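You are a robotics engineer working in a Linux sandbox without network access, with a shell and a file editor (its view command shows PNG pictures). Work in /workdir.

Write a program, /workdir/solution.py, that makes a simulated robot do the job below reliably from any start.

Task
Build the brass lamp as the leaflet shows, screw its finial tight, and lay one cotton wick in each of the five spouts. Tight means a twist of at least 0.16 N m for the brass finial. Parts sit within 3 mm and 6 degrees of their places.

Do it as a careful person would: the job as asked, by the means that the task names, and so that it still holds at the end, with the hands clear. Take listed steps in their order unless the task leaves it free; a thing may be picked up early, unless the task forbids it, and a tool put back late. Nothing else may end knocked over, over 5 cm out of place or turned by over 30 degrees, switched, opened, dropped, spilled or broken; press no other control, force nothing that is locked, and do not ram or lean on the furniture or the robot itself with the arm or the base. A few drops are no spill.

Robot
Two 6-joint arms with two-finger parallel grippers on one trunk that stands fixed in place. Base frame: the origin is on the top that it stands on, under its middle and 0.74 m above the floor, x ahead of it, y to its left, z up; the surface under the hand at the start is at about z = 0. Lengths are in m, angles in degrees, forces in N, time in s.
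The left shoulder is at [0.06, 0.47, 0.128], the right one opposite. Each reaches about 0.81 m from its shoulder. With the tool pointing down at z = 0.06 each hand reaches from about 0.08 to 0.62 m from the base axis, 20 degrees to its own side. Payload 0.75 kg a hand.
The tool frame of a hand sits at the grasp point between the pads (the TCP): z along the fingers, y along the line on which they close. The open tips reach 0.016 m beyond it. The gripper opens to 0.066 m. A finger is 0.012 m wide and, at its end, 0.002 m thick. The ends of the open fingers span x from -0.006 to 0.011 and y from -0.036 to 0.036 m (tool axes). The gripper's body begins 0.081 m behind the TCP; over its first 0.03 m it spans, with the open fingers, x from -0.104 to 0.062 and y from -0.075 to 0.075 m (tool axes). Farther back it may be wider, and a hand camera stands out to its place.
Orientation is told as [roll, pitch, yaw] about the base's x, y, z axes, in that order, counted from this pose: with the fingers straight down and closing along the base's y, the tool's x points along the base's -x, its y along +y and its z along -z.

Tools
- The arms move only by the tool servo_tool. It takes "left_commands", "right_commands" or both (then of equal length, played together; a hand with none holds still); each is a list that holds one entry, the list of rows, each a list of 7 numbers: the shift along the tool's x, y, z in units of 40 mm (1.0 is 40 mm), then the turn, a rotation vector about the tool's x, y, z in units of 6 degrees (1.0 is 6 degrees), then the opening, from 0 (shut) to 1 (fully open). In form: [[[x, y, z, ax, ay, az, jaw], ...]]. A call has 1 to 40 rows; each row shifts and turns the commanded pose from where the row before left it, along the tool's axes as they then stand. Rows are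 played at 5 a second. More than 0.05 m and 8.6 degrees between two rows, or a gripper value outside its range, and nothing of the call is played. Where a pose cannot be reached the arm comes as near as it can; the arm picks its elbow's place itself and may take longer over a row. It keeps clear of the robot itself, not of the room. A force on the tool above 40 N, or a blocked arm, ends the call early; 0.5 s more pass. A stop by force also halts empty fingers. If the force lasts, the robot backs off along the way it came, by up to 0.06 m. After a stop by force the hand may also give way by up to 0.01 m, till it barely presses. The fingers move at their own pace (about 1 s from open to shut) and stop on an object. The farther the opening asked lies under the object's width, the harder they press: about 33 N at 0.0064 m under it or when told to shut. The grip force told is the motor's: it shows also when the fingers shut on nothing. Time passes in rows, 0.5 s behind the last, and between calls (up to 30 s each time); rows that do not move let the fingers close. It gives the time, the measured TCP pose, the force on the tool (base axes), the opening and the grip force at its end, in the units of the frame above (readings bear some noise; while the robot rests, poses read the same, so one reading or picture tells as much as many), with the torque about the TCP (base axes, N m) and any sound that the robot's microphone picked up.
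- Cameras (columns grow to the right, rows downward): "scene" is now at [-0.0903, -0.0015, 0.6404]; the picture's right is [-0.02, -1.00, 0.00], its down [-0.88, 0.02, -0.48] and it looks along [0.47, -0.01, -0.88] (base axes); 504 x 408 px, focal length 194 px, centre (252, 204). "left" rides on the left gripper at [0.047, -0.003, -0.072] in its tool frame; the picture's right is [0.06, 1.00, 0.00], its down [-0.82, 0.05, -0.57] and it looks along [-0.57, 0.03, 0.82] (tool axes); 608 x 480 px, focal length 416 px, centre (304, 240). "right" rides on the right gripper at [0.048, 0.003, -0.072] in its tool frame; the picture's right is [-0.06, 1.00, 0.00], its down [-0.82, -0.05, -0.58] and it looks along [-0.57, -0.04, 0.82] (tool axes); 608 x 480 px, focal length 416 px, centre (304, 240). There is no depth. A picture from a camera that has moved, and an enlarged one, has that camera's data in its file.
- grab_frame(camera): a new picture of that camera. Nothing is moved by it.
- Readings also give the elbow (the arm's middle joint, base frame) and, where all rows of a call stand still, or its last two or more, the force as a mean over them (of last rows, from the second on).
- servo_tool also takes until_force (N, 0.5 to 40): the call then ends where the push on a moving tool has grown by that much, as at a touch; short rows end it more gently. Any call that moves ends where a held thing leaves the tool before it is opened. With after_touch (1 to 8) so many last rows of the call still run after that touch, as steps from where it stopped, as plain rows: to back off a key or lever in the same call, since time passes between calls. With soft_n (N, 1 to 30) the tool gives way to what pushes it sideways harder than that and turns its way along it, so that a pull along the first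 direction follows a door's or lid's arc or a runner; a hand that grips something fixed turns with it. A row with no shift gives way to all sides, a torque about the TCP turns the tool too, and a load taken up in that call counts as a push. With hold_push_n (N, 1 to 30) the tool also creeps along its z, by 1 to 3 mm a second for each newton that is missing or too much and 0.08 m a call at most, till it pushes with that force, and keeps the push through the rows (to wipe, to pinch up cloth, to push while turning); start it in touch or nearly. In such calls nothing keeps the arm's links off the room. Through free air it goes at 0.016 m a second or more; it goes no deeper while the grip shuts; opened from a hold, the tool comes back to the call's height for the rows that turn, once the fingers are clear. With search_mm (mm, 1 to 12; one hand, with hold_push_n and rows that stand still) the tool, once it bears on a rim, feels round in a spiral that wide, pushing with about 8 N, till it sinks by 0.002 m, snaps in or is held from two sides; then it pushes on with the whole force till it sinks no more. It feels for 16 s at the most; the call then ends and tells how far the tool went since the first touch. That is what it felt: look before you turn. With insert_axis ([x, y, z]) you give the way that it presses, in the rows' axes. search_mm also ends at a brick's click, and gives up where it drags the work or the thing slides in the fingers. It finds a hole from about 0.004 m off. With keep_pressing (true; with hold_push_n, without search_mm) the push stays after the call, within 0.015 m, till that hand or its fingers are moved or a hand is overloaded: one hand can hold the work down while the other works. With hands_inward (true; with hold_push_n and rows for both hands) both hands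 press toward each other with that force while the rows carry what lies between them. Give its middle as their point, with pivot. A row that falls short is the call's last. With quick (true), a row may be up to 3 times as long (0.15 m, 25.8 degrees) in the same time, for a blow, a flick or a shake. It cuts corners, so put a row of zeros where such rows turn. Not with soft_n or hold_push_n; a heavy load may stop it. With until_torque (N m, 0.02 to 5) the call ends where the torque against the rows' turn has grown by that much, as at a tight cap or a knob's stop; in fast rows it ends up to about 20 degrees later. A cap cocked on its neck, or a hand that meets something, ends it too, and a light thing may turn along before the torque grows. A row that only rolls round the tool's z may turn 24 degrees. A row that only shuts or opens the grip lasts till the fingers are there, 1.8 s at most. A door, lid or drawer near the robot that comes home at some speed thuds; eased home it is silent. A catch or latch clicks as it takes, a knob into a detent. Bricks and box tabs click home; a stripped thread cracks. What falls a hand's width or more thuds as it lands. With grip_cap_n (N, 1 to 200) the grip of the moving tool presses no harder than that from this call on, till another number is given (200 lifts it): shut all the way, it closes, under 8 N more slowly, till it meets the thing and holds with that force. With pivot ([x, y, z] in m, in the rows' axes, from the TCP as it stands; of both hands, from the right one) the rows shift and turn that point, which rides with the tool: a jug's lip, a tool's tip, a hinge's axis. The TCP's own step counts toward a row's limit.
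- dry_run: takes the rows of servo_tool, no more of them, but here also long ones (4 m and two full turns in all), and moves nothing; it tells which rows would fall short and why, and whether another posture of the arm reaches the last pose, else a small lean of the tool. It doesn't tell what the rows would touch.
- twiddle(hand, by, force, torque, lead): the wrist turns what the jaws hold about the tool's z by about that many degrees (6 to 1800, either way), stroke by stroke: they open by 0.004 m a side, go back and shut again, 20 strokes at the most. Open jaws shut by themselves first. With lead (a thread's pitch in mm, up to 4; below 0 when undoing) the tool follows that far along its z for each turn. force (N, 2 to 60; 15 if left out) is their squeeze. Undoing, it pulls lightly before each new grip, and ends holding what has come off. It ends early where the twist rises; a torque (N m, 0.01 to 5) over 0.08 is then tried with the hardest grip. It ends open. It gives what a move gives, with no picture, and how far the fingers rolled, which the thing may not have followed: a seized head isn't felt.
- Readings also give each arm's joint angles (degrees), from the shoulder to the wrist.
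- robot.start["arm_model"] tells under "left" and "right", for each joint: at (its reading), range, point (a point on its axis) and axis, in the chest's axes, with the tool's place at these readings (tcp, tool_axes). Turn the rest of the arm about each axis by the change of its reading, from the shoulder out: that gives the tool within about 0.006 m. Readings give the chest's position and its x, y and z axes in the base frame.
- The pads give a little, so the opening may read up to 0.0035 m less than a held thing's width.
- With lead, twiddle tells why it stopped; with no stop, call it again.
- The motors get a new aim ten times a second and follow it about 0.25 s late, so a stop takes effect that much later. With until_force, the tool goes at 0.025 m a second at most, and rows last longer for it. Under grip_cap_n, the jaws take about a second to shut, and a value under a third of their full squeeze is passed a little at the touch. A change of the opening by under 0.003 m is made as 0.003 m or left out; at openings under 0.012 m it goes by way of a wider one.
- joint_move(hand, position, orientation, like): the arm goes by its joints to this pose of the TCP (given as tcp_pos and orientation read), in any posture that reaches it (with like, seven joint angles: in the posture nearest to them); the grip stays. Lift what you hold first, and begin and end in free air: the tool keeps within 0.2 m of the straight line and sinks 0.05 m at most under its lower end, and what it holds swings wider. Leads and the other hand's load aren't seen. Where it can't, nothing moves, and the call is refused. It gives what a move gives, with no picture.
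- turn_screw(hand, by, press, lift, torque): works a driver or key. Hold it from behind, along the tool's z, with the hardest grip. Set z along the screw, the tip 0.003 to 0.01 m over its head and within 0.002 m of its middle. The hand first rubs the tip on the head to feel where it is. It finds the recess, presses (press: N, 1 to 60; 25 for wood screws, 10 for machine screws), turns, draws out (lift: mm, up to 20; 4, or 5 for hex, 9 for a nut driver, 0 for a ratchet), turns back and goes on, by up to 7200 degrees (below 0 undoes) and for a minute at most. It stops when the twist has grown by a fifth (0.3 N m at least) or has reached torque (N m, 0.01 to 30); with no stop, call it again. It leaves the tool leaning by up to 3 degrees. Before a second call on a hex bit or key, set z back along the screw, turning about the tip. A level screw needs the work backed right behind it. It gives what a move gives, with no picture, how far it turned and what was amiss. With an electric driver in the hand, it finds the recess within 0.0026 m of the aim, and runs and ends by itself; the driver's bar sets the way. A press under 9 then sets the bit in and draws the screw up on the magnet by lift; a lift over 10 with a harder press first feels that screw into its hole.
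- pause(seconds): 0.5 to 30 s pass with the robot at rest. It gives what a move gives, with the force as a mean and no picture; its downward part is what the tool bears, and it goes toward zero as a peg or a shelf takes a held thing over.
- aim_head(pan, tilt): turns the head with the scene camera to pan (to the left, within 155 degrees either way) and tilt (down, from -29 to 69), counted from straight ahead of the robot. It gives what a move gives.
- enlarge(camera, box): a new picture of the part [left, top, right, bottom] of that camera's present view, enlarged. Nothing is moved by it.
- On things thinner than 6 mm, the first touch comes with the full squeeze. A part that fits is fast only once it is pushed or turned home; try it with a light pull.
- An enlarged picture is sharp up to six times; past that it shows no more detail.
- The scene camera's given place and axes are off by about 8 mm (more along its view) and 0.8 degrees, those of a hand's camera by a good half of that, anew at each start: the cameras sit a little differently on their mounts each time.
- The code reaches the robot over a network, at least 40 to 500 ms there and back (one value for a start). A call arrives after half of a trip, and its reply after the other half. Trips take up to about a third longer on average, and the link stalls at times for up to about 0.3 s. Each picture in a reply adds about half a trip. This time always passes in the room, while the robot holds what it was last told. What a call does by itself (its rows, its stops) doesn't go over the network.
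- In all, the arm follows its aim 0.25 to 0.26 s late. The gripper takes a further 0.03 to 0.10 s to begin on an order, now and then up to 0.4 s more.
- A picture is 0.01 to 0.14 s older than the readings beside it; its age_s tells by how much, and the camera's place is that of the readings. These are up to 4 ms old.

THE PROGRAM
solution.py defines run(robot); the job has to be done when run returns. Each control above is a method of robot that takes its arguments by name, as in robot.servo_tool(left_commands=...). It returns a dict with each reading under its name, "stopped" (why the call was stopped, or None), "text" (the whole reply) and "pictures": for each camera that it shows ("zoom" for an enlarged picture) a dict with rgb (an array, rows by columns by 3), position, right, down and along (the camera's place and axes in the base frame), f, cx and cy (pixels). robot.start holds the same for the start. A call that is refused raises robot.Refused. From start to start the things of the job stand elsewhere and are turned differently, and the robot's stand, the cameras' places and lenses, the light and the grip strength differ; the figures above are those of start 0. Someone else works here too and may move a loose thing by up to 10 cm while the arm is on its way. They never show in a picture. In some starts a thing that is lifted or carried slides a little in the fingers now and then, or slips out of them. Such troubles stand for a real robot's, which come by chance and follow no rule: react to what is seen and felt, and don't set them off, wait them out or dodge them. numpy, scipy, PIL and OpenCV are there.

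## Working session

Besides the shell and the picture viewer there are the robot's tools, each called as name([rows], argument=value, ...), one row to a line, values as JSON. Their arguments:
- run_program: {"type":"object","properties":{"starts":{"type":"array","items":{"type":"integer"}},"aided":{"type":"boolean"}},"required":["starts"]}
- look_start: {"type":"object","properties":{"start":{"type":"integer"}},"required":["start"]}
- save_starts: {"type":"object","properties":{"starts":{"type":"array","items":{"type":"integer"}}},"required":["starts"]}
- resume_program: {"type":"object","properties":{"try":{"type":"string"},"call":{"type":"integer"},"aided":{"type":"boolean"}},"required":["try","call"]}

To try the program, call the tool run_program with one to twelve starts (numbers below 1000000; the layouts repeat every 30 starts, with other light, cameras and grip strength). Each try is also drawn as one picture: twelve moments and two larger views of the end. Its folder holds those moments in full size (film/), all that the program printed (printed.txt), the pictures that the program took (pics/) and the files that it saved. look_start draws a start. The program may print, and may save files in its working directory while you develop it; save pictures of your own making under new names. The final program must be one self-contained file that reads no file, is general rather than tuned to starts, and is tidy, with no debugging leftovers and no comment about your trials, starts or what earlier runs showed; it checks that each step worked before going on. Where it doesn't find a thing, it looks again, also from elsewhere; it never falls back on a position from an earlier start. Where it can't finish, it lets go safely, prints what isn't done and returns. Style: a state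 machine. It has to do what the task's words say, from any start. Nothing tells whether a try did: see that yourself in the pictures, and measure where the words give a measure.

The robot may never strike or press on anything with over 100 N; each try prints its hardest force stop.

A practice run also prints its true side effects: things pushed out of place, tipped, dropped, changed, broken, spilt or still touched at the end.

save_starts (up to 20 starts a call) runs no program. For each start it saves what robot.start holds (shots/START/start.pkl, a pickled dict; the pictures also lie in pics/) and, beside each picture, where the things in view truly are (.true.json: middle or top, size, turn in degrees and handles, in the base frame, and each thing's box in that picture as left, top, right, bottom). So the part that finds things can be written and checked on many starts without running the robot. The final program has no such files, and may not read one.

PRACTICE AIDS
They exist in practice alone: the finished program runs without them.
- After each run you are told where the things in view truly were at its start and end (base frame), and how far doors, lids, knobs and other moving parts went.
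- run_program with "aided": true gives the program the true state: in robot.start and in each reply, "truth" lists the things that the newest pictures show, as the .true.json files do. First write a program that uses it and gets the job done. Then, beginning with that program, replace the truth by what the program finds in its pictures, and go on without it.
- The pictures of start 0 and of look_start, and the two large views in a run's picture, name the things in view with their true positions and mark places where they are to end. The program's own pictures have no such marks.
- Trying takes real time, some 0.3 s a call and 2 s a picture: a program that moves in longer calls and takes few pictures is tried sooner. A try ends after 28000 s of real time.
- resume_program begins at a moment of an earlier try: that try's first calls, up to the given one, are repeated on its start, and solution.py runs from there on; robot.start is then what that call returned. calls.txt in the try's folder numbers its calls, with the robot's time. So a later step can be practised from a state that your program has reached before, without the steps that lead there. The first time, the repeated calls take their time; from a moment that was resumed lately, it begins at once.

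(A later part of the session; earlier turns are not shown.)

```bash
cd /workdir; ps aux | grep mock | head; ls src dev; wc -l src/*.py; tail -30 /tmp/mk_0.txt; echo ------; tail -30 /tmp/mk_2.txt
```

```text
agent     6120  0.0  0.0   4148  2580 ?        R    08:20   0:00 grep mock
dev:
build.py
cal2_0_left.pkl
cal2_0_right.pkl
cal2_11_left.pkl
cal2_11_right.pkl
cal2_13_left.pkl
cal2_13_right.pkl
cal_007_start0_left.pkl
cal_007_start0_right.pkl
cal_007_start11_left.pkl
cal_007_start11_right.pkl
cal_007_start13_left.pkl
cal_007_start13_right.pkl
e1.py
edit.py
ex1.py
ex2.py
ex3.py
ex4.py
ex5.py
ex6.py
ex7.py
ex8.py
ex_base.py
fing.py
fitk.py
fr.py
fr2.py
fr3.py
hooks.py
kin.py
load.py
mock.py
mockall.sh
mont.py
plot.py
pnp.py
pnp_007_start0.pkl
pnp_007_start11.pkl
pnp_007_start13.pkl
prof.py
rec.py
rect.py
t1.py
t10.py
t11.py
t12.py
t13.py
t14.py
t15.py
t16.py
t17.py
t18.py
t19.py
t2.py
t20.py
t21.py
t22.py
t23.py
t24.py
t25.py
t26.py
t27.py
t28.py
t29.py
t3.py
t30.py
t4.py
t5.py
t6.py
t7.py
t8.py
t9.py
tr.py
wk.py

src:
a_base.py
b_picture.py
c_arm.py
d_shapes.py
e_world.py
f_find.py
g_plan.py
h_rig.py
i_job.py
   151 src/a_base.py
   226 src/b_picture.py
   308 src/c_arm.py
   236 src/d_shapes.py
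   190 src/e_world.py
   200 src/f_find.py
   314 src/g_plan.py
   135 src/h_rig.py
   766 src/i_job.py
  2526 total
[522   900] foot again 1.00 60 [-0.18  0.01 -0.12]
[522   900]    foot [225.37 -22.02  28.  ] 0.00 0.00
[522   900]    wick [305.97   2.4  214.54] 80.03 0.00
[522   900] STATE calibrate_arms
[522   900] STATE choose
[522   900] plan wick lay_wick right 2.58 tilt 95.00 goal [ 19.24   5.45 205.2 ] [63. 22. 62. -2. 79. 40.] [ 71.  23.  60. -12.  88.  54.]
[522   900] STATE pick
[524   904] dish 0.78 17 [-0.02 -0.09  0.25] [-0.01 -0.09 -0.03] [-1.31  0.87 -1.13]
[526   908]      settle [-0.4   0.12 -0.  ]
[527   909] closed 0.00 6.40 0.00
Setback: the wick isn't in the fingers as it should be
[527   909] STATE recover
[531   913] STATE survey
[535   916] foot again 1.00 60 [ 0.    0.   -0.12]
[535   916]    foot [225.37 -22.02  28.  ] 0.00 0.00
[535   916] STATE calibrate_arms
[535   916] STATE choose
[535   916] STATE find_dish
[536   916] foot again 0.92 60 [ 0.18 -0.01 -0.12]
[537   916] dish from the head [0.34 0.32 0.33 0.41 0.44 0.43 0.77 0.77 0.41 0.4  0.35 0.35] [ 1.51  0.03 -2.73] [-0.    0.39 -0.01]
[537   916] STATE choose
[537   916] STATE inspect
[539   924] dish 0.97 110 [-0.07 -0.01 -1.71] [-0.09  0.13  0.01] [-1.35  0.76 -0.84]
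[542   935] dish 0.90 110 [-0.32  0.7  -1.39] [-0.02 -0.08  0.13] [ 0.4  -1.07  0.  ]
[542   935]   blob [ 20.23 -63.52  23.44] ends -8.1 6.5 width 2.4 False
[542   935]   wick off [-0.02  1.26 39.22] 5.29
[542   935] STATE finish
Not done: 5 of the spouts have no wick in place.
[543   939] STATE end
RESULT 0 built 14 tight True loose [] time 939 cpu 138 calls 543
------
[549   902]    foot [374.36  27.98  28.  ] 0.00 0.00
[549   902] STATE calibrate_arms
[549   902] STATE choose
[549   902] STATE search
Setback: the wick is nowhere to be seen
[567   927] STATE recover
[569   928] STATE survey
[572   928] foot again 1.00 63 [ 0.   -0.   -0.13]
[572   928]    foot [374.36  27.98  28.  ] 0.00 0.00
[572   928] STATE calibrate_arms
[572   928] STATE choose
[572   928] STATE find_dish
[573   928] foot again 0.96 63 [ 0.15 -0.01 -0.16]
[574   928] dish from the head [0.34 0.33 0.34 0.33 0.5  0.51 0.72 0.72 0.45 0.45 0.34 0.32] [ 1.67  0.05 -1.94] [-0.07  0.43 -0.  ]
[574   928] STATE choose
[574   928] STATE inspect
[576   933] dish 0.97 109 [-0.04 -0.06 -0.11] [-0.12 -0.    0.05] [-0.34  0.63 -0.65]
[579   943] dish 0.96 112 [-0.25 -0.21 -0.37] [ 0.03 -0.    0.02] [-0.22  0.74 -0.59]
[579   943] STATE survey
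[583   948] foot again 1.00 63 [-0.15  0.01 -0.13]
[583   948]    foot [374.36  27.98  28.  ] 0.00 0.00
[583   948] STATE calibrate_arms
[583   948] STATE choose
[583   948] STATE search
Setback: the wick is nowhere to be seen
[601   973] STATE recover
[603   974] STATE finish
Not done: 5 of the spouts have no wick in place.
[603   974] STATE end
RESULT 2 built 14 tight True loose [] time 974 cpu 103 calls 603
```

```bash
cd /workdir; cat src/i_job.py
```

```text
# ---------------------------------------------------------------------------- the job

class Estimate:
    """The uncertainty of a level offset or lean that is seen from one side at a time."""

    def __init__(self, doubt, noise):
        self.covariance, self.noise = np.diag([doubt, doubt, 0]) ** 2, noise

    def correction(self, aside, surprise):
        """What to add, when the value along aside was seen to be greater than thought by surprise."""
        gain = self.covariance @ aside / (aside @ self.covariance @ aside + self.noise ** 2)
        self.covariance = self.covariance - np.outer(gain, aside) @ self.covariance
        return gain * surprise

    def age(self):
        self.covariance = self.covariance + np.diag([1, 1, 0]) * (2 * self.noise) ** 2

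    def worst(self):
        """The direction in which it is least known, and the doubt that way."""
        values, vectors = np.linalg.eigh(self.covariance)
        return vectors[:, 2] * np.sign(vectors[:, 2] @ heading(1.0)), math.sqrt(values[2])


class Job(Rig):
    """The state machine. Each state does one step, checks it and returns the next state."""
    PATIENCE, INSPECTIONS, TIME_LIMIT = 7, 5, 2700
    HOVER = 5 * MM
    # Depths under the rod's tip at which a piece is checked on its way down.
    DEPTHS = np.array([6.5, 17.5, 29, 41, 55, 75, 100, 125, 150, 175, 200]) * MM
    # The finial seats after about six turns: it runs freely till the first angle and is home by the second.
    FREE_TURN, FULL_TURN, SHORT_STROKE = 1980 * DEG, 2700 * DEG, 45 * DEG

    def __init__(self, robot):
        super().__init__(robot)
        self.plan = self.placing = self.offset = self.lean = self.missing = None
        self.setbacks = self.detours = self.inspections = 0
        self.stroke, self.turned, self.twists = None, 0.0, []
        self.screwed = self.tight = self.dish_found = self.inspected = False

    def run(self, state):
        while state:
            snap(self, state.__name__)  # dev
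            try:
                state = state()
            except (Setback, self.robot.Refused, ValueError) as setback:
                print("Setback:", setback)
                if isinstance(setback, ValueError): print(traceback.format_exc())  # dev
                self.setbacks += 1
                state = self.recover if self.setbacks < self.PATIENCE + 4 else None
        self.report()

    @property
    def hopeless(self):
        time = max(arm.reply["time"] for arm in self.arms.values())
        return self.setbacks >= self.PATIENCE or time > self.TIME_LIMIT

    def note_progress(self):
        self.setbacks = self.detours = 0
        for arm in self.arms.values():
            arm.shunned.clear()

    def finish(self):
        if self.world:
            self.clear_hands()
        return None

    def report(self):
        world = self.world
        undone = [f"the {shape.name} isn't on the lamp" for shape in SEATS if not (world and world.placed(shape))]
        if not self.tight:
            undone.append("the finial wasn't felt to be tight")
        empty = len(world.empty_seats()) if world and world.placed(DISH) else 5
        if empty or not self.inspected:
            undone.append(f"{empty} of the spouts have no wick in place" if empty else "the wicks aren't checked")
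        print("Not done: " + "; ".join(undone) + "." if undone else "The lamp is built.")

    # -------- getting to know the room

    def orient(self):
        """Finds the board and takes the hands out of the head camera's view."""
        self.world = World(self.find_board())
        for arm in self.arms.values():
            inward = unit(flat(arm.linkage.shoulder - arm.pose.p))
            arm.jump(arm.joints(arm.pose.shifted(0.025 * UP + 0.04 * inward)))
            self.park(arm)
        self.world = World(self.find_board())
        return self.survey

    def survey(self):
        """Finds the foot and all loose parts from the head."""
        world = self.world
        self.clear_hands()
        pictures = [self.look("scene", world.board.at([-0.03, y, BOARD_TOP]), 0.17) for y in (0, 0.18, -0.18)]
        self.find_foot(pictures[0])
        world.loose = [part for part in world.loose if part.in_dish]
        for shapes in ([DISH], [shape for shape in SEATS if shape is not DISH]):
            world.loose += recognise(pictures, [shape for shape in shapes if not world.placed(shape)], world,
                                     world.parts)
        for picture in pictures:
            self.note_wicks(picture)
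        wicks = [part.middle for part in world.loose if part.shape is WICK]
        if world.rails is None and wicks:
            world.rails = flat(world.on_board(np.median(wicks, 0)))
        for part in [world.foot] + world.loose:  # dev
            log("  ", part.shape.name, part.middle / MM, angle_between(part.pose.axis, UP) / DEG, part.score)  # dev
        return self.calibrate_arms

    def find_foot(self, picture):
        world = self.world
        if world.foot:
            screen = np.vstack([moved_balls(part.pose, part.shape.balls()) for part in world.built]
                               or np.zeros((1, 4)))
            prior = spread(np.array([10, 10, 0.3]) * MM, 0.2 * DEG)
            fit = fit_part(FOOT, picture, world.foot.pose, prior, 12 * MM, screen)
            log("foot again", fit.support, fit.count, (fit.pose.p - world.foot.pose.p) / MM)  # dev
            if fit.support > 0.5:
                return world.move_lamp(fit.pose.p)
        found = recognise([picture], [FOOT], world)
        if not found:
            raise Setback("the lamp's foot isn't in sight")
        world.move_lamp(found[0].pose.p)

    def note_wicks(self, picture):
        for wick in find_wicks(picture, self.world):
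            if all(norm(wick.middle - part.middle) > 0.008 for part in self.world.loose):
                self.world.loose.append(wick)

    def calibrate_arms(self):
        for arm in self.arms.values():
            if not arm.calibrated:
                self.calibrate(arm)
                self.park(arm)
        self.room = 0.02
        return self.choose

    def search(self):
        """Looks for the missing part with the hands' cameras, all over the work area."""
        world, shape = self.world, self.missing
        for arm in self.arms.values():
            for x, y in ((0.05, 0.18), (-0.1, 0.2), (-0.16, 0.05), (0.1, 0.03), (0, 0.34)):
                goal = plan_view(world, arm, world.board.at([x, y * arm.side, 0]), (-25, -10), (0.26, 0.32))
                if goal is None:
                    continue
                arm.jaw = FULL_OPENING
                self.travel(arm, goal)
                picture = self.look(arm.name)
                if shape is WICK:
                    self.note_wicks(picture)
                else:
                    world.loose += recognise([picture], [shape], world, world.parts)
                if any(part.shape is shape for part in world.loose):
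                    return self.choose
            self.park(arm)
        if world.doubtful:
            print(f"The {shape.name} is nowhere else, so it is taken to be on the rod.")
            world.confirm()
            return self.choose
        self.setbacks += 2
        raise Setback(f"the {shape.name} is nowhere to be seen")

    # -------- choosing the next step

    def choose(self):
        """Finds the leaflet's next step and plans it."""
        world = self.world
        if self.hopeless:
            return self.finish
        shape = next((shape for shape in SEATS if not world.placed(shape)), WICK)
        parts = sorted((part for part in world.loose if part.shape is shape), key=lambda part: -part.middle[1])
        if shape is WICK:
            if not self.screwed:
                return self.reach_finial
            if not self.dish_found:
                return self.find_dish
            if not world.empty_seats() or not (parts or self.inspected):
                return self.inspect
        if not parts:
            self.missing = shape
            return self.search
        world.doubtful = None
        ways = {WICK: self.wick_ways, FINIAL: self.finial_ways}.get(shape, self.piece_ways)
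        for self.plan, self.placing in ways(*parts):
            if self.plan:
                log("plan", shape.name, self.placing.__name__, self.plan.arm.name, self.plan.cost, "tilt", angle_between(self.plan.grip.axis, -UP) / DEG, "goal", (self.plan.goal.p - world.rod(SEATS.get(shape, 0))) / MM, np.degrees(self.plan.arm.joints(self.plan.part.pose @ self.plan.grip)).round(), np.degrees(self.plan.arm.joints(self.plan.goal @ self.plan.grip)).round())  # dev
                return self.pick
        raise Setback(f"neither hand can take the {shape.name}")

    def piece_ways(self, part):
        """Straight to the rod, or else first to a place from which that can be done."""
        arms = self.arms.values()
        yield plan_threading(self.world, arms, part), self.thread
        yield plan_standing(self.world, arms, part), self.set_down
        yield plan_laying(self.world, arms, part), self.set_down

    def finial_ways(self, part):
        arms = self.arms.values()
        strokes = plan_strokes(self.world, arms, [part])
        for self.stroke in strokes[:4]:
            yield plan_screwing(self.world, self.stroke, part), self.start_finial
        for stroke in strokes[:1]:
            yield plan_standing(self.world, arms, part, stroke.arm), self.set_down
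            yield plan_laying(self.world, arms, part, stroke.arm), self.set_down

    def wick_ways(self, *wicks):
        """A wick that lies amiss goes to the nearest spout; else the spouts are filled from the left."""
        world, arms = self.world, self.arms.values()
        for wick in wicks:
            if wick.in_dish:
                seat = min(world.empty_seats(), key=lambda seat: norm(seat.at(WICK.middle) - wick.middle))
                yield plan_wick(world, arms, wick, seat), self.lay_wick
        wicks = [wick for wick in wicks if not wick.in_dish]
        seat = max(world.empty_seats(),
                   key=lambda seat: norm(seat.at(WICK.middle) - self.arms["right"].linkage.shoulder))
        for wick in wicks:
            yield plan_wick(world, arms, wick, seat), self.lay_wick
        taker = min(arms, key=lambda arm: norm(seat.at(WICK.middle) - arm.linkage.shoulder))
        for wick in wicks:
            yield plan_laying(world, arms, wick, taker), self.set_down

    # -------- taking and putting

    def pick(self):
        """Has a last look at the part from close by, grips it and lifts it."""
        plan, world = self.plan, self.world
        arm, part, shape = plan.arm, plan.part, plan.part.shape
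        arm.jaw = min(plan.width + picking_play(part), FULL_OPENING)
        self.travel(arm, arm.joints(backed_off(part.pose @ plan.grip)))
        part.pose = self.look_closely(arm, part)
        grasp = part.pose @ plan.grip
        arm.glide(backed_off(grasp, 0.012), still=1)
        if arm.settle(grasp, (1.2 if shape is WICK else 1.6) * MM) > 3 * MM:
            arm.shunned.append(arm.q)
            raise Setback(f"the fingers don't get round the {shape.name}")
        arm.set_jaw(0.0)
        log("closed", arm.width / MM, plan.width / MM, arm.reply[arm.name + "_grip_force"])  # dev
        world.loose.remove(part)
        off_centre = arm.pose.inverse().at(grasp.at(FINGERTIP)) * Y
        arm.held = Part(shape, (arm.pose.inverse() @ part.pose).shifted(-off_centre))
        self.check_grip(arm)
        arm.glide(arm.pose.shifted(0.04 * UP))
        self.check_load(arm)
        return self.placing

    def look_closely(self, arm, part):
        """The pose of a loose part as this hand's camera finds it."""
        shape = part.shape
        if part.in_dish:
            self.sight_dish(arm, part.middle)
            return part.pose.shifted(arm.bias)
        picture = self.look(arm.name, part.middle, max(shape.radius, shape.height / 2) + 0.015)
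        if shape is WICK:
            for wick in find_wicks(picture, self.world):
                log("close look", (wick.middle - part.middle) / MM, angle_between(wick.pose.axis, part.pose.axis) / DEG)  # dev
                axis = wick.pose.axis * np.sign(wick.pose.axis @ part.pose.axis)
                if norm(wick.middle - part.middle) < 0.01 and angle_between(axis, part.pose.axis) < 15 * DEG:
                    return Pose(wick.middle - axis * WICK.height / 2, swing(part.pose.axis, axis) @ part.pose.R)
        else:
            seen = fit_resting(shape, picture, part.pose, self.world, 5 * MM)
            log("close look", seen.score, seen.pose.minus(part.pose)[:3] / MM, seen.pose.minus(part.pose)[3:] / DEG)  # dev
            if seen.score > 0.6:
                return seen.pose
        arm.shunned.append(arm.joints(part.pose @ self.plan.grip))
        raise Setback(f"the {shape.name} isn't seen where it was")

    def check_grip(self, arm):
        if not 0.8 * self.plan.width - 2.5 * MM < arm.width < self.plan.width + 5 * MM:
            raise Setback(f"the {arm.held.shape.name} isn't in the fingers as it should be")

    def check_load(self, arm):
        """Checks the grip, and sees how a brass part sits in the fingers now."""
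        self.check_grip(arm)
        shape, pose = arm.held.shape, arm.load_pose
        if shape is WICK:
            return
        picture = self.look(arm.name, pose.at(shape.middle), max(shape.radius, shape.height / 2) + 0.015)
        fits = [fit_part(shape, picture, pose, spread(search * MM, 2 * search * DEG), 1.5 * search * MM,
                         self.hand_screen(arm)) for search in (2, 6)]
        swung = angle_between(fits[1].pose.axis, pose.axis)
        fit = fits[int(fits[1].support > fits[0].support + 0.08 + 0.3 * swung)]
        twist = fit.pose.minus(pose)  # dev
        log("in hand", "%.2f %.2f" % (fits[0].support, fits[1].support), fit.count, twist[:3] @ arm.pose.R / MM, twist[3:] @ arm.pose.R / DEG, arm.width / MM)  # dev
        keep(picture=picture, shape=shape.name, pose=arm.load_pose, fit=fit.pose, screen=self.hand_screen(arm), kind="load")  # dev
        if fit.support > 0.35 + 0.3 * angle_between(fit.pose.axis, pose.axis):
            arm.held.pose = arm.pose.inverse() @ fit.pose

    def carry(self, arm, tool):
        self.travel(arm, arm.joints(tool), 0.03)
        self.check_load(arm)

    def let_go(self, arm):
        shape = arm.held.shape
        arm.set_jaw(min(max(self.plan.width, arm.width) + shape.play, FULL_OPENING), 2)
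        arm.held = None
        self.draw_back(arm, shape.withdrawal)

    def draw_back(self, arm, distance):
        """Draws the fingers back by that distance, or as far as the arm can."""
        path = arm.joints(backed_off(arm.pose, distance * np.linspace(0.1, 1, 10)[:, None]))
        path = path[np.cumprod(arm.linkage.allows(path)) > 0]
        if len(path):
            arm.follow(arm.timed(path, 0.015))

    def set_down(self):
        """Puts the held part on the board."""
        plan, world, arm = self.plan, self.world, self.plan.arm
< truncated lines 306-480 >
...+ arm.bias, np.eye(3))
        return centre @ Pose.upright(np.zeros(3), angles) @ centre.inverse() @ tool

    @staticmethod
    def swung(arm, tool):
        """How far the hand is turned about the vertical from that tool pose."""
        return wrap(math.atan2(*arm.pose.R[1::-1, 1]) - math.atan2(*tool.R[1::-1, 1]))

    def swing_round(self, arm, tool, end, step=None, **options):
        """Swings the hand about the rod, till it is that angle from the given tool pose."""
        start = self.swung(arm, tool)
        count = math.ceil(abs(end - start) / (step or self.stroke.step) + 1)
        pace = np.minimum(np.minimum(np.arange(count) + 0.5, count - np.arange(count) - 0.5), 1)
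        angles = start + (end - start) * np.cumsum(pace) / pace.sum()
        arm.follow(arm.joints(self.about_rod(arm, tool, angles)), quick=True, **options)

    def tell(self, arm, text):  # dev
        log("  ", text, ((arm.load_pose.p if arm.held else arm.pose.at(FINGERTIP)) - self.world.rod(ROD_TOP) - arm.bias) / MM, arm.reply[arm.name + "_contact_force"], arm.reply[arm.name + "_moment"], "w %.1f" % (arm.width / MM), true_of(arm.reply, "finial"), true_of(arm.reply, "foot"))  # dev
  # dev
    def take_thread(self, arm):
        """Presses the finial on the rod, turns it on and tells whether it then resists a light pull."""
        arm.glide(self.over_rod(arm, THREAD_START - 2 * MM), 0.003, still=1, touching=True)
        self.tell(arm, "pressed")  # dev
        for _ in range(2):
            if arm.load_pose.p[2] > THREAD_START + 2.5 * MM:
                self.wiggle(arm)
        pressed = self.over_rod(arm, arm.load_pose.p[2] - 2.5 * MM)
        self.swing_round(arm, pressed, -self.stroke.half, touching=True)
        self.tell(arm, "turned on")  # dev
        seated = arm.pose
        arm.glide(seated.shifted(5 * MM * UP), 0.002, still=1, touching=True)
        self.tell(arm, "pulled")  # dev
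        self.check_grip(arm)
        if arm.pose.p[2] < seated.p[2] + 2 * MM and arm.load_pose.p[2] < ROD_TOP - 1.5 * MM:
            arm.glide(seated, 0.003, touching=True)
            return True
        self.lift_to(arm, ROD_TOP + 0.012)
        self.swing_round(arm, pressed.shifted((arm.pose.p - pressed.p) * UP), 0, still=1)
        self.check_load(arm)
        return False

    def start_finial(self):
        """Sets the finial on the rod's tip and turns it till the thread holds it."""
        world, arm, half = self.world, self.plan.arm, self.stroke.half
        sweep = self.about_rod(arm, self.plan.goal @ self.plan.grip, np.linspace(-half, half, 9))
        self.present(arm)
        for _ in range(4):
            self.line_up(arm, [sweep[k] for k in range(9)])
            if self.take_thread(arm):
                break
        else:
            raise Setback("the finial doesn't take the thread")
        world.built.append(Part(FINIAL, Pose.upright(world.rod(THREAD_START))))
        arm.held, self.turned = None, half
        arm.set_jaw(2 * FINIAL.radius + FINIAL.play, 2)
        self.note_progress()
        return self.screw

    def reach_finial(self):
        """Brings an open hand round the finial that sits on the rod."""
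        world, finial = self.world, self.world.placed(FINIAL)
        for self.stroke in plan_strokes(world, self.arms.values(), [finial]):
            arm = self.stroke.arm
            self.park(self.other(arm))
            arm.jaw, self.twists = FULL_OPENING, []
            self.travel(arm, arm.joints(self.stroke.tool(finial.pose.p + arm.bias)), 0.02)
            self.sight_finial(arm)
            arm.set_jaw(2 * FINIAL.radius + FINIAL.play)
            return self.screw
        raise Setback("neither hand can turn the finial")

    def sight_finial(self, arm):
        """Follows the lamp, which may creep while the finial is turned, by this hand's view of it."""
        world, finial = self.world, self.world.placed(FINIAL)
        picture = self.look(arm.name, finial.middle + arm.bias, 0.04)
        pose = finial.pose.shifted(arm.bias)
        fit = fit_part(FINIAL, picture, pose, spread(np.array([2, 2, 0.7]) * MM, 0.3 * DEG), 4 * MM,
                       self.hand_screen(arm), stacked_edge)
        log("  finial seen", fit.support, fit.count, (fit.pose.p - pose.p) / MM, "z %.1f" % (finial.pose.p[2] / MM), world.rod(0) / MM)  # dev
        keep(picture=picture, shape=FINIAL.name, pose=pose, fit=fit.pose, screen=self.hand_screen(arm), kind="finial")  # dev
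        if fit.support > 0.35:
            world.move_lamp(world.foot.pose.p + 0.6 * (fit.pose.p - pose.p))

    def twist_has_risen(self):
        """Whether the last short strokes met clearly more twist than the free ones before them."""
        excess = np.array(self.twists[:1:-1]) - np.median(self.twists[:3])
        return np.sum(excess * np.cumprod(excess > 0.05)) > 0.25

    def screw(self):
        """One stroke: the open fingers swing back, shut on the finial and turn it on.

        Near the seat the strokes are short and alike, so that a rise in their twist stands out.
        """
        world, stroke = self.world, self.stroke
        arm, finial = stroke.arm, world.placed(FINIAL)
        near = self.turned > self.FREE_TURN - self.SHORT_STROKE
        half = min(stroke.half, (self.SHORT_STROKE if near else self.FREE_TURN - self.turned) / 2)
        self.sight_finial(arm)
        tool = stroke.tool(finial.pose.p + arm.bias)
        self.swing_round(arm, tool, half, still=1)
        arm.set_jaw(0.0)
        self.tell(arm, "closed")  # dev
        if abs(arm.width - 2 * FINIAL.radius) > 4 * MM:
            raise Setback("the finial isn't between the fingers")
        try:
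            self.swing_round(arm, tool, -half, 10 * DEG if near else None, touching=True)
        finally:
            self.turned += half - self.swung(arm, tool)
        self.tell(arm, "turned %.0f" % (self.turned / DEG))  # dev
        if near:
            self.twists.append(arm.reply[arm.name + "_moment"][2])
            self.tight = self.twist_has_risen()
        height = THREAD_START - PITCH * self.turned / (2 * math.pi)
        finial.pose = Pose.upright(world.rod(max(height, SEATS[FINIAL])))
        self.screwed = self.tight or self.turned > self.FULL_TURN
        arm.set_jaw(FULL_OPENING if self.screwed else 2 * FINIAL.radius + FINIAL.play, 2)
        if not self.screwed:
            return self.screw
        log("twists", self.twists, self.tight)  # dev
        self.draw_back(arm, 0.06)
        self.note_progress()
        return self.choose

    # -------- the wicks

    def find_dish(self):
        """Finds from the head where the lamp stands now and how the dish is turned on it."""
        world, dish = self.world, self.world.placed(DISH)
        self.clear_hands()
        self.find_foot(self.look("scene", world.foot.middle, 0.12))
        picture = self.look("scene", dish.middle + 0.015 * UP, 0.085)
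        prior = spread(np.array([3, 3, 2]) * MM, np.array([0.7, 0.7, 5]) * DEG)
        fits = [fit_part(DISH, picture, dish.pose @ Pose.upright(np.zeros(3), yaw * DEG), prior, 4 * MM,
                         self.finial_screen()) for yaw in range(-36, 36, 6)]
        fit = max(fits, key=lambda fit: fit.support)
        log("dish from the head", np.array([f.support for f in fits]), fit.pose.minus(dish.pose)[:3] / MM, fit.pose.minus(dish.pose)[3:] / DEG)  # dev
        keep(picture=picture, shape=DISH.name, pose=dish.pose, fit=fit.pose, kind="headdish")  # dev
        if fit.support < 0.35:
            raise Setback("the dish isn't seen well enough")
        dish.pose = Pose(dish.pose.p, swing(fit.pose.axis, UP) @ fit.pose.R)
        self.dish_found = True
        return self.choose

    def finial_screen(self):
        return moved_balls(self.world.placed(FINIAL).pose, FINIAL.balls())

    def fit_dish(self, arm, picture, shift, yaw):
        """The dish in a hand's picture, thought to be that near its expected place and turn."""
        pose = self.world.placed(DISH).pose.shifted(arm.bias)
        prior = spread(shift * np.array([1, 1, 0.6]), np.array([0.4 * DEG, 0.4 * DEG, yaw]))
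        screen = np.vstack([self.hand_screen(arm), self.finial_screen()])
        fit = fit_part(DISH, picture, pose, prior, 2 * shift, screen, stacked_edge)
        log("dish", fit.support, fit.count, fit.pose.minus(pose)[:3] / MM, fit.pose.minus(pose)[3:] / DEG, arm.bias / MM)  # dev
        keep(picture=picture, shape=DISH.name, pose=pose, fit=fit.pose, screen=screen, kind="dish", wick=arm.held and arm.load_pose)  # dev
        return fit

    def sight_dish(self, arm, point):
        """Corrects where this arm finds a point of the dish by its camera's view of the rim."""
        fit = self.fit_dish(arm, self.look(arm.name), 1.5 * MM, 1 * DEG)
        shift = (fit.pose @ self.world.placed(DISH).pose.inverse()).at(point) - point - arm.bias
        if fit.support > 0.55 and fit.count > 12 and norm(shift) < 4.5 * MM:
            arm.bias = arm.bias + 0.8 * shift

    def lay_wick(self):
        """Lines the held wick up with its spout and lets it go just above it."""
        plan, world, arm = self.plan, self.world, self.plan.arm
        self.carry(arm, (plan.goal @ plan.grip).shifted(0.04 * UP + arm.bias))
        self.sight_dish(arm, plan.goal.at(WICK.middle))
        tool = plan.goal.shifted(arm.bias) @ arm.held.pose.inverse()
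        arm.settle(tool.shifted(8 * MM * UP), 2 * MM, tries=3)
        arm.settle(tool, np.array([1, 1, 1.5]) * MM, tries=7)
        self.check_grip(arm)
        self.look(arm.name)  # dev
        world.built.append(Part(WICK, plan.goal))
        self.inspected = False
        self.let_go(arm)
        self.note_progress()
        return self.choose

    def view_wicks(self):
        """The wicks in the dish as a hand sees them from above, trying the other hand if some are missing."""
        world, dish = self.world, self.world.placed(DISH)
        views = [(arm, plan_view(world, arm, dish.middle, (-40, -35, -30), (0.2, 0.23), 0.0))
                 for arm in self.arms.values()]
        best = None
        for arm, goal in sorted((view for view in views if view[1] is not None),
                                key=lambda view: posture_cost(*view)):
            self.park(self.other(arm))
            arm.jaw = FULL_OPENING
            self.travel(arm, goal)
            picture = self.look(arm.name, dish.middle + arm.bias, 0.085)
            fit = self.fit_dish(arm, picture, 4 * MM, 3 * DEG)
            if fit.support > 0.4:
                wicks = [Part(WICK, dish.pose @ pose) for pose in wicks_in_dish(picture, fit.pose)]
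                best = max(wicks, best or [], key=len)
                if len(best) >= 5:
                    break
        if best is None:
            raise Setback("the dish isn't seen from above")
        return best

    def inspect(self):
        """Checks that each wick lies in its spout; those that don't count as loose again."""
        world = self.world
        self.inspections += 1
        wicks, seats = self.view_wicks(), world.placed(DISH).pose @ WICK_SEATS
        world.built = [part for part in world.built if part.shape is not WICK]
        world.loose = [part for part in world.loose if not part.in_dish]
        for wick in wicks:
            seat = seats[np.argmin(norm(seats.at(WICK.middle) - wick.middle))]
            log("  wick off", (wick.middle - seat.at(WICK.middle)) @ seat.R / MM, angle_between(wick.pose.axis, seat.axis) / DEG)  # dev
            fits = (norm(wick.middle - seat.at(WICK.middle)) < 2.1 * MM
                    and angle_between(wick.pose.axis, seat.axis) < 4.5 * DEG)
            (world.built if fits else world.loose).append(wick)
        self.inspected = True
        if not world.empty_seats() or self.inspections >= self.INSPECTIONS:
            return self.finish
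        return self.choose if len(wicks) >= 5 else self.survey

    # -------- setbacks

    def recover(self):
        """Gets the hands empty and clear, and starts again from a new look."""
        world = self.world
        self.dish_found = self.inspected = False
        for arm in self.arms.values():
            arm.read(self.robot.pause(seconds=0.5))
            if arm.held and arm.width < 1.5 * MM:
                self.note_loss(arm)
            if not arm.tracked:
                arm.jump(arm.q)
            if arm.held:
                return self.put_back if self.setbacks < self.PATIENCE + 2 else self.lower_load
            if arm.jaw == 0:
                arm.set_jaw(min(arm.width + 0.014, FULL_OPENING), 2)
            if world and world.gaps(arm_balls(arm, arm.q, arm.width)).min() < 0.015:
                self.draw_back(arm, 0.04)
        if self.hopeless:
            return self.finish
        if not world:
            return self.orient
        world.loose = [part for part in world.loose if not part.in_dish]
        return self.check_rod if world.doubtful else self.survey

    def on_rod_line(self, arm):
        return norm(flat(arm.load_pose.p - self.world.rod(0))) < 0.015

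    def note_loss(self, arm):
        """The held part has slipped out; over the rod it may have slid down it."""
        shape = arm.held.shape
        if self.on_rod_line(arm) and shape is not WICK:
            axes = swing(arm.load_pose.axis, UP) @ arm.load_pose.R
            height = THREAD_START if shape is FINIAL else SEATS[shape]
            self.world.doubtful = Part(shape, Pose(self.world.rod(height), axes))
        arm.held = None

    def put_back(self):
        """Takes the held part off the rod and back to where it came from."""
        plan, world, arm = self.plan, self.world, self.plan.arm
        if self.on_rod_line(arm) and arm.load_pose.p[2] < ROD_TOP + 0.015:
            arm.glide(arm.pose.shifted((ROD_TOP + 0.02 - arm.load_pose.p[2]) * UP), 0.006, touching=True)
        arm.shunned.append(arm.joints(plan.goal @ plan.grip))
        tool = plan.part.pose @ plan.grip
        if norm(arm.pose.p - tool.p) > 0.05:
            self.travel(arm, arm.joints(tool.shifted(0.04 * UP)), 0.03)
        sunk = -world.ground_distance((tool @ arm.held.pose).apply(arm.held.shape.rings().reshape(-1, 3))).min()
        arm.glide(tool.shifted(max(sunk, 0) * UP), 0.005, touching=True)
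        self.let_go(arm)
        return self.recover

    def lower_load(self):
        """As a last resort, lowers the held part till something is about to touch, and lets it go."""
        arm = self.plan.arm
        path = arm.joints(arm.pose.shifted(-np.outer(np.arange(0.003, 0.4, 0.003), UP)))
        path = path[np.cumprod(arm.linkage.allows(path)) > 0]
        if len(path):
            gaps = self.world.gaps(arm_balls(arm, path, arm.width, arm.held)).min((0, 2))
            path = path[np.cumprod(gaps > -arm.held.shape.radius / 4) > 0]
        if len(path):
            arm.follow(arm.timed(path, 0.008), touching=True)
        self.let_go(arm)
        return self.recover


def run(robot):
    job = Job(robot)
    job.run(job.orient)
```

```bash
cd /workdir; sed -n 304,482p src/i_job.py
```

```text
        """Puts the held part on the board."""
        plan, world, arm = self.plan, self.world, self.plan.arm
        shape = arm.held.shape
        self.carry(arm, (plan.goal @ plan.grip).shifted(0.04 * UP))
        now = arm.load_pose
        goal = Pose(plan.goal.p, swing(now.axis, plan.goal.axis) @ now.R)
        tool = goal @ arm.held.pose.inverse()
        arm.glide(tool.shifted(0.006 * UP), still=1)
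        arm.glide(tool.shifted(-1.5 * MM * UP), 0.003, still=1, touching=True)
        self.let_go(arm)
        world.loose.append(Part(shape, goal))
        self.detours += 1
        if self.detours > 3:
            raise Setback(f"the {shape.name} is still awkward to take")
        return self.choose

    # -------- lining up with the rod

    def over_rod(self, arm, height, aside=0.0):
        """The tool's pose that has the held part upright on the rod's line, its foot at that height."""
        now = arm.load_pose
        place = Pose(self.world.rod(height) + arm.bias + aside, swing(now.axis, UP) @ now.R)
        return place @ arm.held.pose.inverse()

    def hover(self, arm, height, aside=0.0, tolerance=0.7 * MM):
        arm.settle(self.over_rod(arm, height, aside), np.array([tolerance, tolerance, 3 * MM]),
                   arm.held.pose.p, tries=3)

    def take_watch(self, arm, tools, wanted):
        """Moves the other hand to where it sees the held part and the rod's tip."""
        watcher, held = self.other(arm), arm.held
        balls = [arm_balls(arm, arm.joints(tool), min(arm.width + held.shape.play, FULL_OPENING), held)
                 for tool in [arm.pose] + tools]
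        slopes = (8, 16) if self.world.placed(DISH) else (-7, 0) if held.shape is DISH else (-7, 0, 8)
        goal = plan_watching(self.world, watcher, slopes, arm.load_pose.apply(held.shape.rings(12).reshape(-1, 3)),
                             np.vstack(balls), self.hand_screen(arm), wanted)
        watcher.jaw = FULL_OPENING
        self.travel(watcher, goal)

    def sight_load(self, arm, watcher):
        """Corrects the rod's place and the held part's lean by one camera's view of both."""
        world, shape = self.world, arm.held.shape
        lowest = max(ROD_TOP - 0.035, SEATS[shape] + (13 if shape is SLEEVE else 1) * MM)
        highest = arm.load_pose.p[2] + min(shape.height, 0.045)
        picture = self.look(watcher.name, world.rod((lowest + highest) / 2),
                            max((highest - lowest) / 2, shape.radius * 0.9) + 0.008)
        pose, rod, screen = arm.load_pose, world.rod(0) + watcher.bias, self.hand_screen(*{arm, watcher})
        fit = fit_part(shape, picture, pose.shifted(watcher.bias - arm.bias), spread(2.5 * MM, 4 * DEG), 5 * MM,
                       screen)
        eye = fit.pose.inverse().at(picture.pose.p)
        covered = shape.radius * max(eye[2] - ROD_TOP + fit.pose.p[2], 0) / norm(eye[:2])
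        aside, offset, strength = rod_offset(
            picture, rod, (lowest, min(ROD_TOP - 2 * MM, fit.pose.p[2] - covered - MM)), 5 * MM, screen)
        miss = (fit.pose.p - rod) @ aside - offset
        log("  sight", watcher.name, "sup %.2f n %d" % (fit.support, fit.count), "rod %.2f %.3f" % (offset / MM, strength), "miss %.2f (model %.2f) lean %.1f (%.1f)" % (miss / MM, (pose.p - world.rod(0) - arm.bias) @ aside / MM, fit.pose.axis @ aside / DEG, pose.axis @ aside / DEG), "dz %.1f" % ((fit.pose.p - pose.p)[2] / MM), aside[:2])  # dev
        keep(picture=picture, shape=shape.name, pose=pose, fit=fit.pose, rod=rod, screen=screen, kind="sight")  # dev
        if fit.support < 0.3 or fit.count < 20 or strength < 0.05:
            if watcher is not arm:
                watcher.shunned.append(watcher.q)
            return
        arm.bias = arm.bias - self.offset.correction(aside, miss - (pose.p - world.rod(0) - arm.bias) @ aside)
        if watcher is not arm:
            watcher.bias = watcher.bias + offset * aside
            axis = pose.axis + self.lean.correction(aside, (fit.pose.axis - pose.axis) @ aside)
            arm.held.pose = arm.pose.inverse() @ Pose(pose.p, swing(pose.axis, axis) @ pose.R)

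    def present(self, arm):
        goal = self.plan.goal @ self.plan.grip
        self.carry(arm, goal.shifted((ROD_TOP + 0.02 - self.plan.goal.p[2]) * UP + arm.bias))

    def line_up(self, arm, later):
        """Holds the part just over the rod, lined up from two sides; later are tool poses to keep free."""
        self.offset, self.lean = Estimate(3 * MM, 0.25 * MM), Estimate(2 * DEG, 0.4 * DEG)
        self.hover(arm, ROD_TOP + 0.011, tolerance=2 * MM)
        if arm.held.shape is not DISH and norm(flat(arm.calibration.camera(arm.q).p - arm.load_pose.p)) > 0.022:
            self.sight_load(arm, arm)
        for _ in range(4):
            direction, doubt = self.offset.worst()
            if doubt < 0.75 * MM:
                break
            self.take_watch(arm, later, direction * (np.trace(self.offset.covariance) < 1.9 * doubt ** 2))
            self.sight_load(arm, self.other(arm))
        if self.offset.worst()[1] > 2.5 * MM:
            raise Setback(f"the {arm.held.shape.name} and the rod aren't seen well enough")
        log("aligned", arm.bias / MM, self.offset.worst(), "lean", arm.load_pose.axis[:2] / DEG)  # dev
        self.hover(arm, ROD_TOP + self.HOVER)

    def wiggle(self, arm):
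        """Presses the caught part down lightly and tugs it to one side after another; tells if it gave."""
        caught = arm.load_pose.p[2]
        sides = self.random.uniform(0, 2 * math.pi) + 0.8 * math.pi * np.repeat(np.arange(5), 2)
        tugs = np.vstack([2.5 * MM * heading(sides), np.zeros(3)])
        arm.follow(arm.joints(self.over_rod(arm, caught - 4.5 * MM, tugs)), still=1, touching=True)
        log("  wiggled", (arm.load_pose.p - self.world.rod(ROD_TOP) - arm.bias) / MM, "from %.1f" % ((caught - ROD_TOP) / MM))  # dev
        if caught > ROD_TOP - 4 * MM:
            self.check_load(arm)
        return arm.load_pose.p[2] < caught - 2 * MM

    def lift_to(self, arm, height):
        arm.glide(arm.pose.shifted(max(height - arm.load_pose.p[2], MM) * UP), 0.005, touching=True)
        self.check_grip(arm)

    # -------- the pieces on the rod

    def feel_down(self, arm, lowest):
        """Lowers the piece step by step, and tells whether it has got far enough to be let go."""
        catches = 0
        while arm.load_pose.p[2] > lowest + 4 * MM:
            depth = self.DEPTHS[self.DEPTHS > ROD_TOP - arm.load_pose.p[2] + 3 * MM][0]
            height = max(lowest, ROD_TOP - depth)
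            arm.glide(self.over_rod(arm, height), 0.003 if depth < 0.05 else 0.006, still=1, touching=True)
            self.check_grip(arm)
            log("  down to %.1f" % ((height - ROD_TOP) / MM), (arm.load_pose.p - self.world.rod(height) - arm.bias) / MM, arm.reply[arm.name + "_contact_force"])  # dev
            if arm.load_pose.p[2] < max(height + 3 * MM, lowest + 4 * MM) or self.wiggle(arm):
                continue
            caught, catches = arm.load_pose.p[2], catches + 1
            if catches == 3:
                return caught < ROD_TOP - THREAD_LENGTH - 4 * MM
            if caught > ROD_TOP - 4 * MM:
                self.offset.age()
                self.sight_load(arm, self.other(arm))
                self.lift_to(arm, caught + self.HOVER)
                self.hover(arm, caught + self.HOVER)
            else:
                self.lift_to(arm, caught + self.HOVER)
        return True

    def thread(self):
        """Lowers the held piece over the rod to its seat."""
        plan, world, arm = self.plan, self.world, self.plan.arm
        shape, low = arm.held.shape, plan.goal @ plan.grip
        self.present(arm)
        for _ in range(3):
            self.line_up(arm, [low, backed_off(low)])
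            if self.feel_down(arm, plan.goal.p[2]):
                break
            self.lift_to(arm, ROD_TOP + 0.012)
            self.check_load(arm)
        else:
            raise Setback(f"the {shape.name} doesn't go down the rod")
        axes = swing(arm.load_pose.axis, UP) @ arm.load_pose.R
        world.doubtful = Part(shape, Pose(world.rod(SEATS[shape]), axes))
        self.let_go(arm)
        return self.choose if self.confirm_seated(arm) else self.check_rod

    def confirm_seated(self, arm):
        """Counts the doubtful part as built in if this hand's camera sees it on its seat."""
        world, part = self.world, self.world.doubtful
        pose = part.pose.shifted(arm.bias)
        picture = self.look(arm.name, part.middle, max(part.shape.radius, part.shape.height / 2) + 0.02)
        fit = fit_part(part.shape, picture, pose, spread(np.array([1.5, 1.5, 3]) * MM, 1 * DEG), 4 * MM,
                       self.hand_screen(arm), stacked_edge)
        log("seated", fit.support, fit.count, (fit.pose.p - pose.p) / MM)  # dev
        keep(picture=picture, shape=part.shape.name, pose=part.pose, fit=fit.pose, screen=self.hand_screen(arm), kind="seated")  # dev
        if fit.support < 0.36 or fit.count < 20 or norm(fit.pose.p - pose.p) > 6 * MM:
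            return False
        world.confirm()
        self.note_progress()
        return True

    def check_rod(self):
        """Looks from the side at whether the doubtful part sits on the rod."""
        world = self.world
        for arm in sorted(self.arms.values(), key=lambda arm: arm is self.plan.arm):
            goal = plan_view(world, arm, world.doubtful.middle, (15, 25, 35), (0.18, 0.23))
            if goal is not None:
                self.park(self.other(arm))
                arm.jaw = FULL_OPENING
                self.travel(arm, goal)
                if self.confirm_seated(arm):
                    break
        return self.survey

    # -------- the finial

    def about_rod(self, arm, tool, angles):
        centre = Pose(self.world.rod(0) + arm.bias, np.eye(3))
        return centre @ Pose.upright(np.zeros(3), angles) @ centre.inverse() @ tool
```

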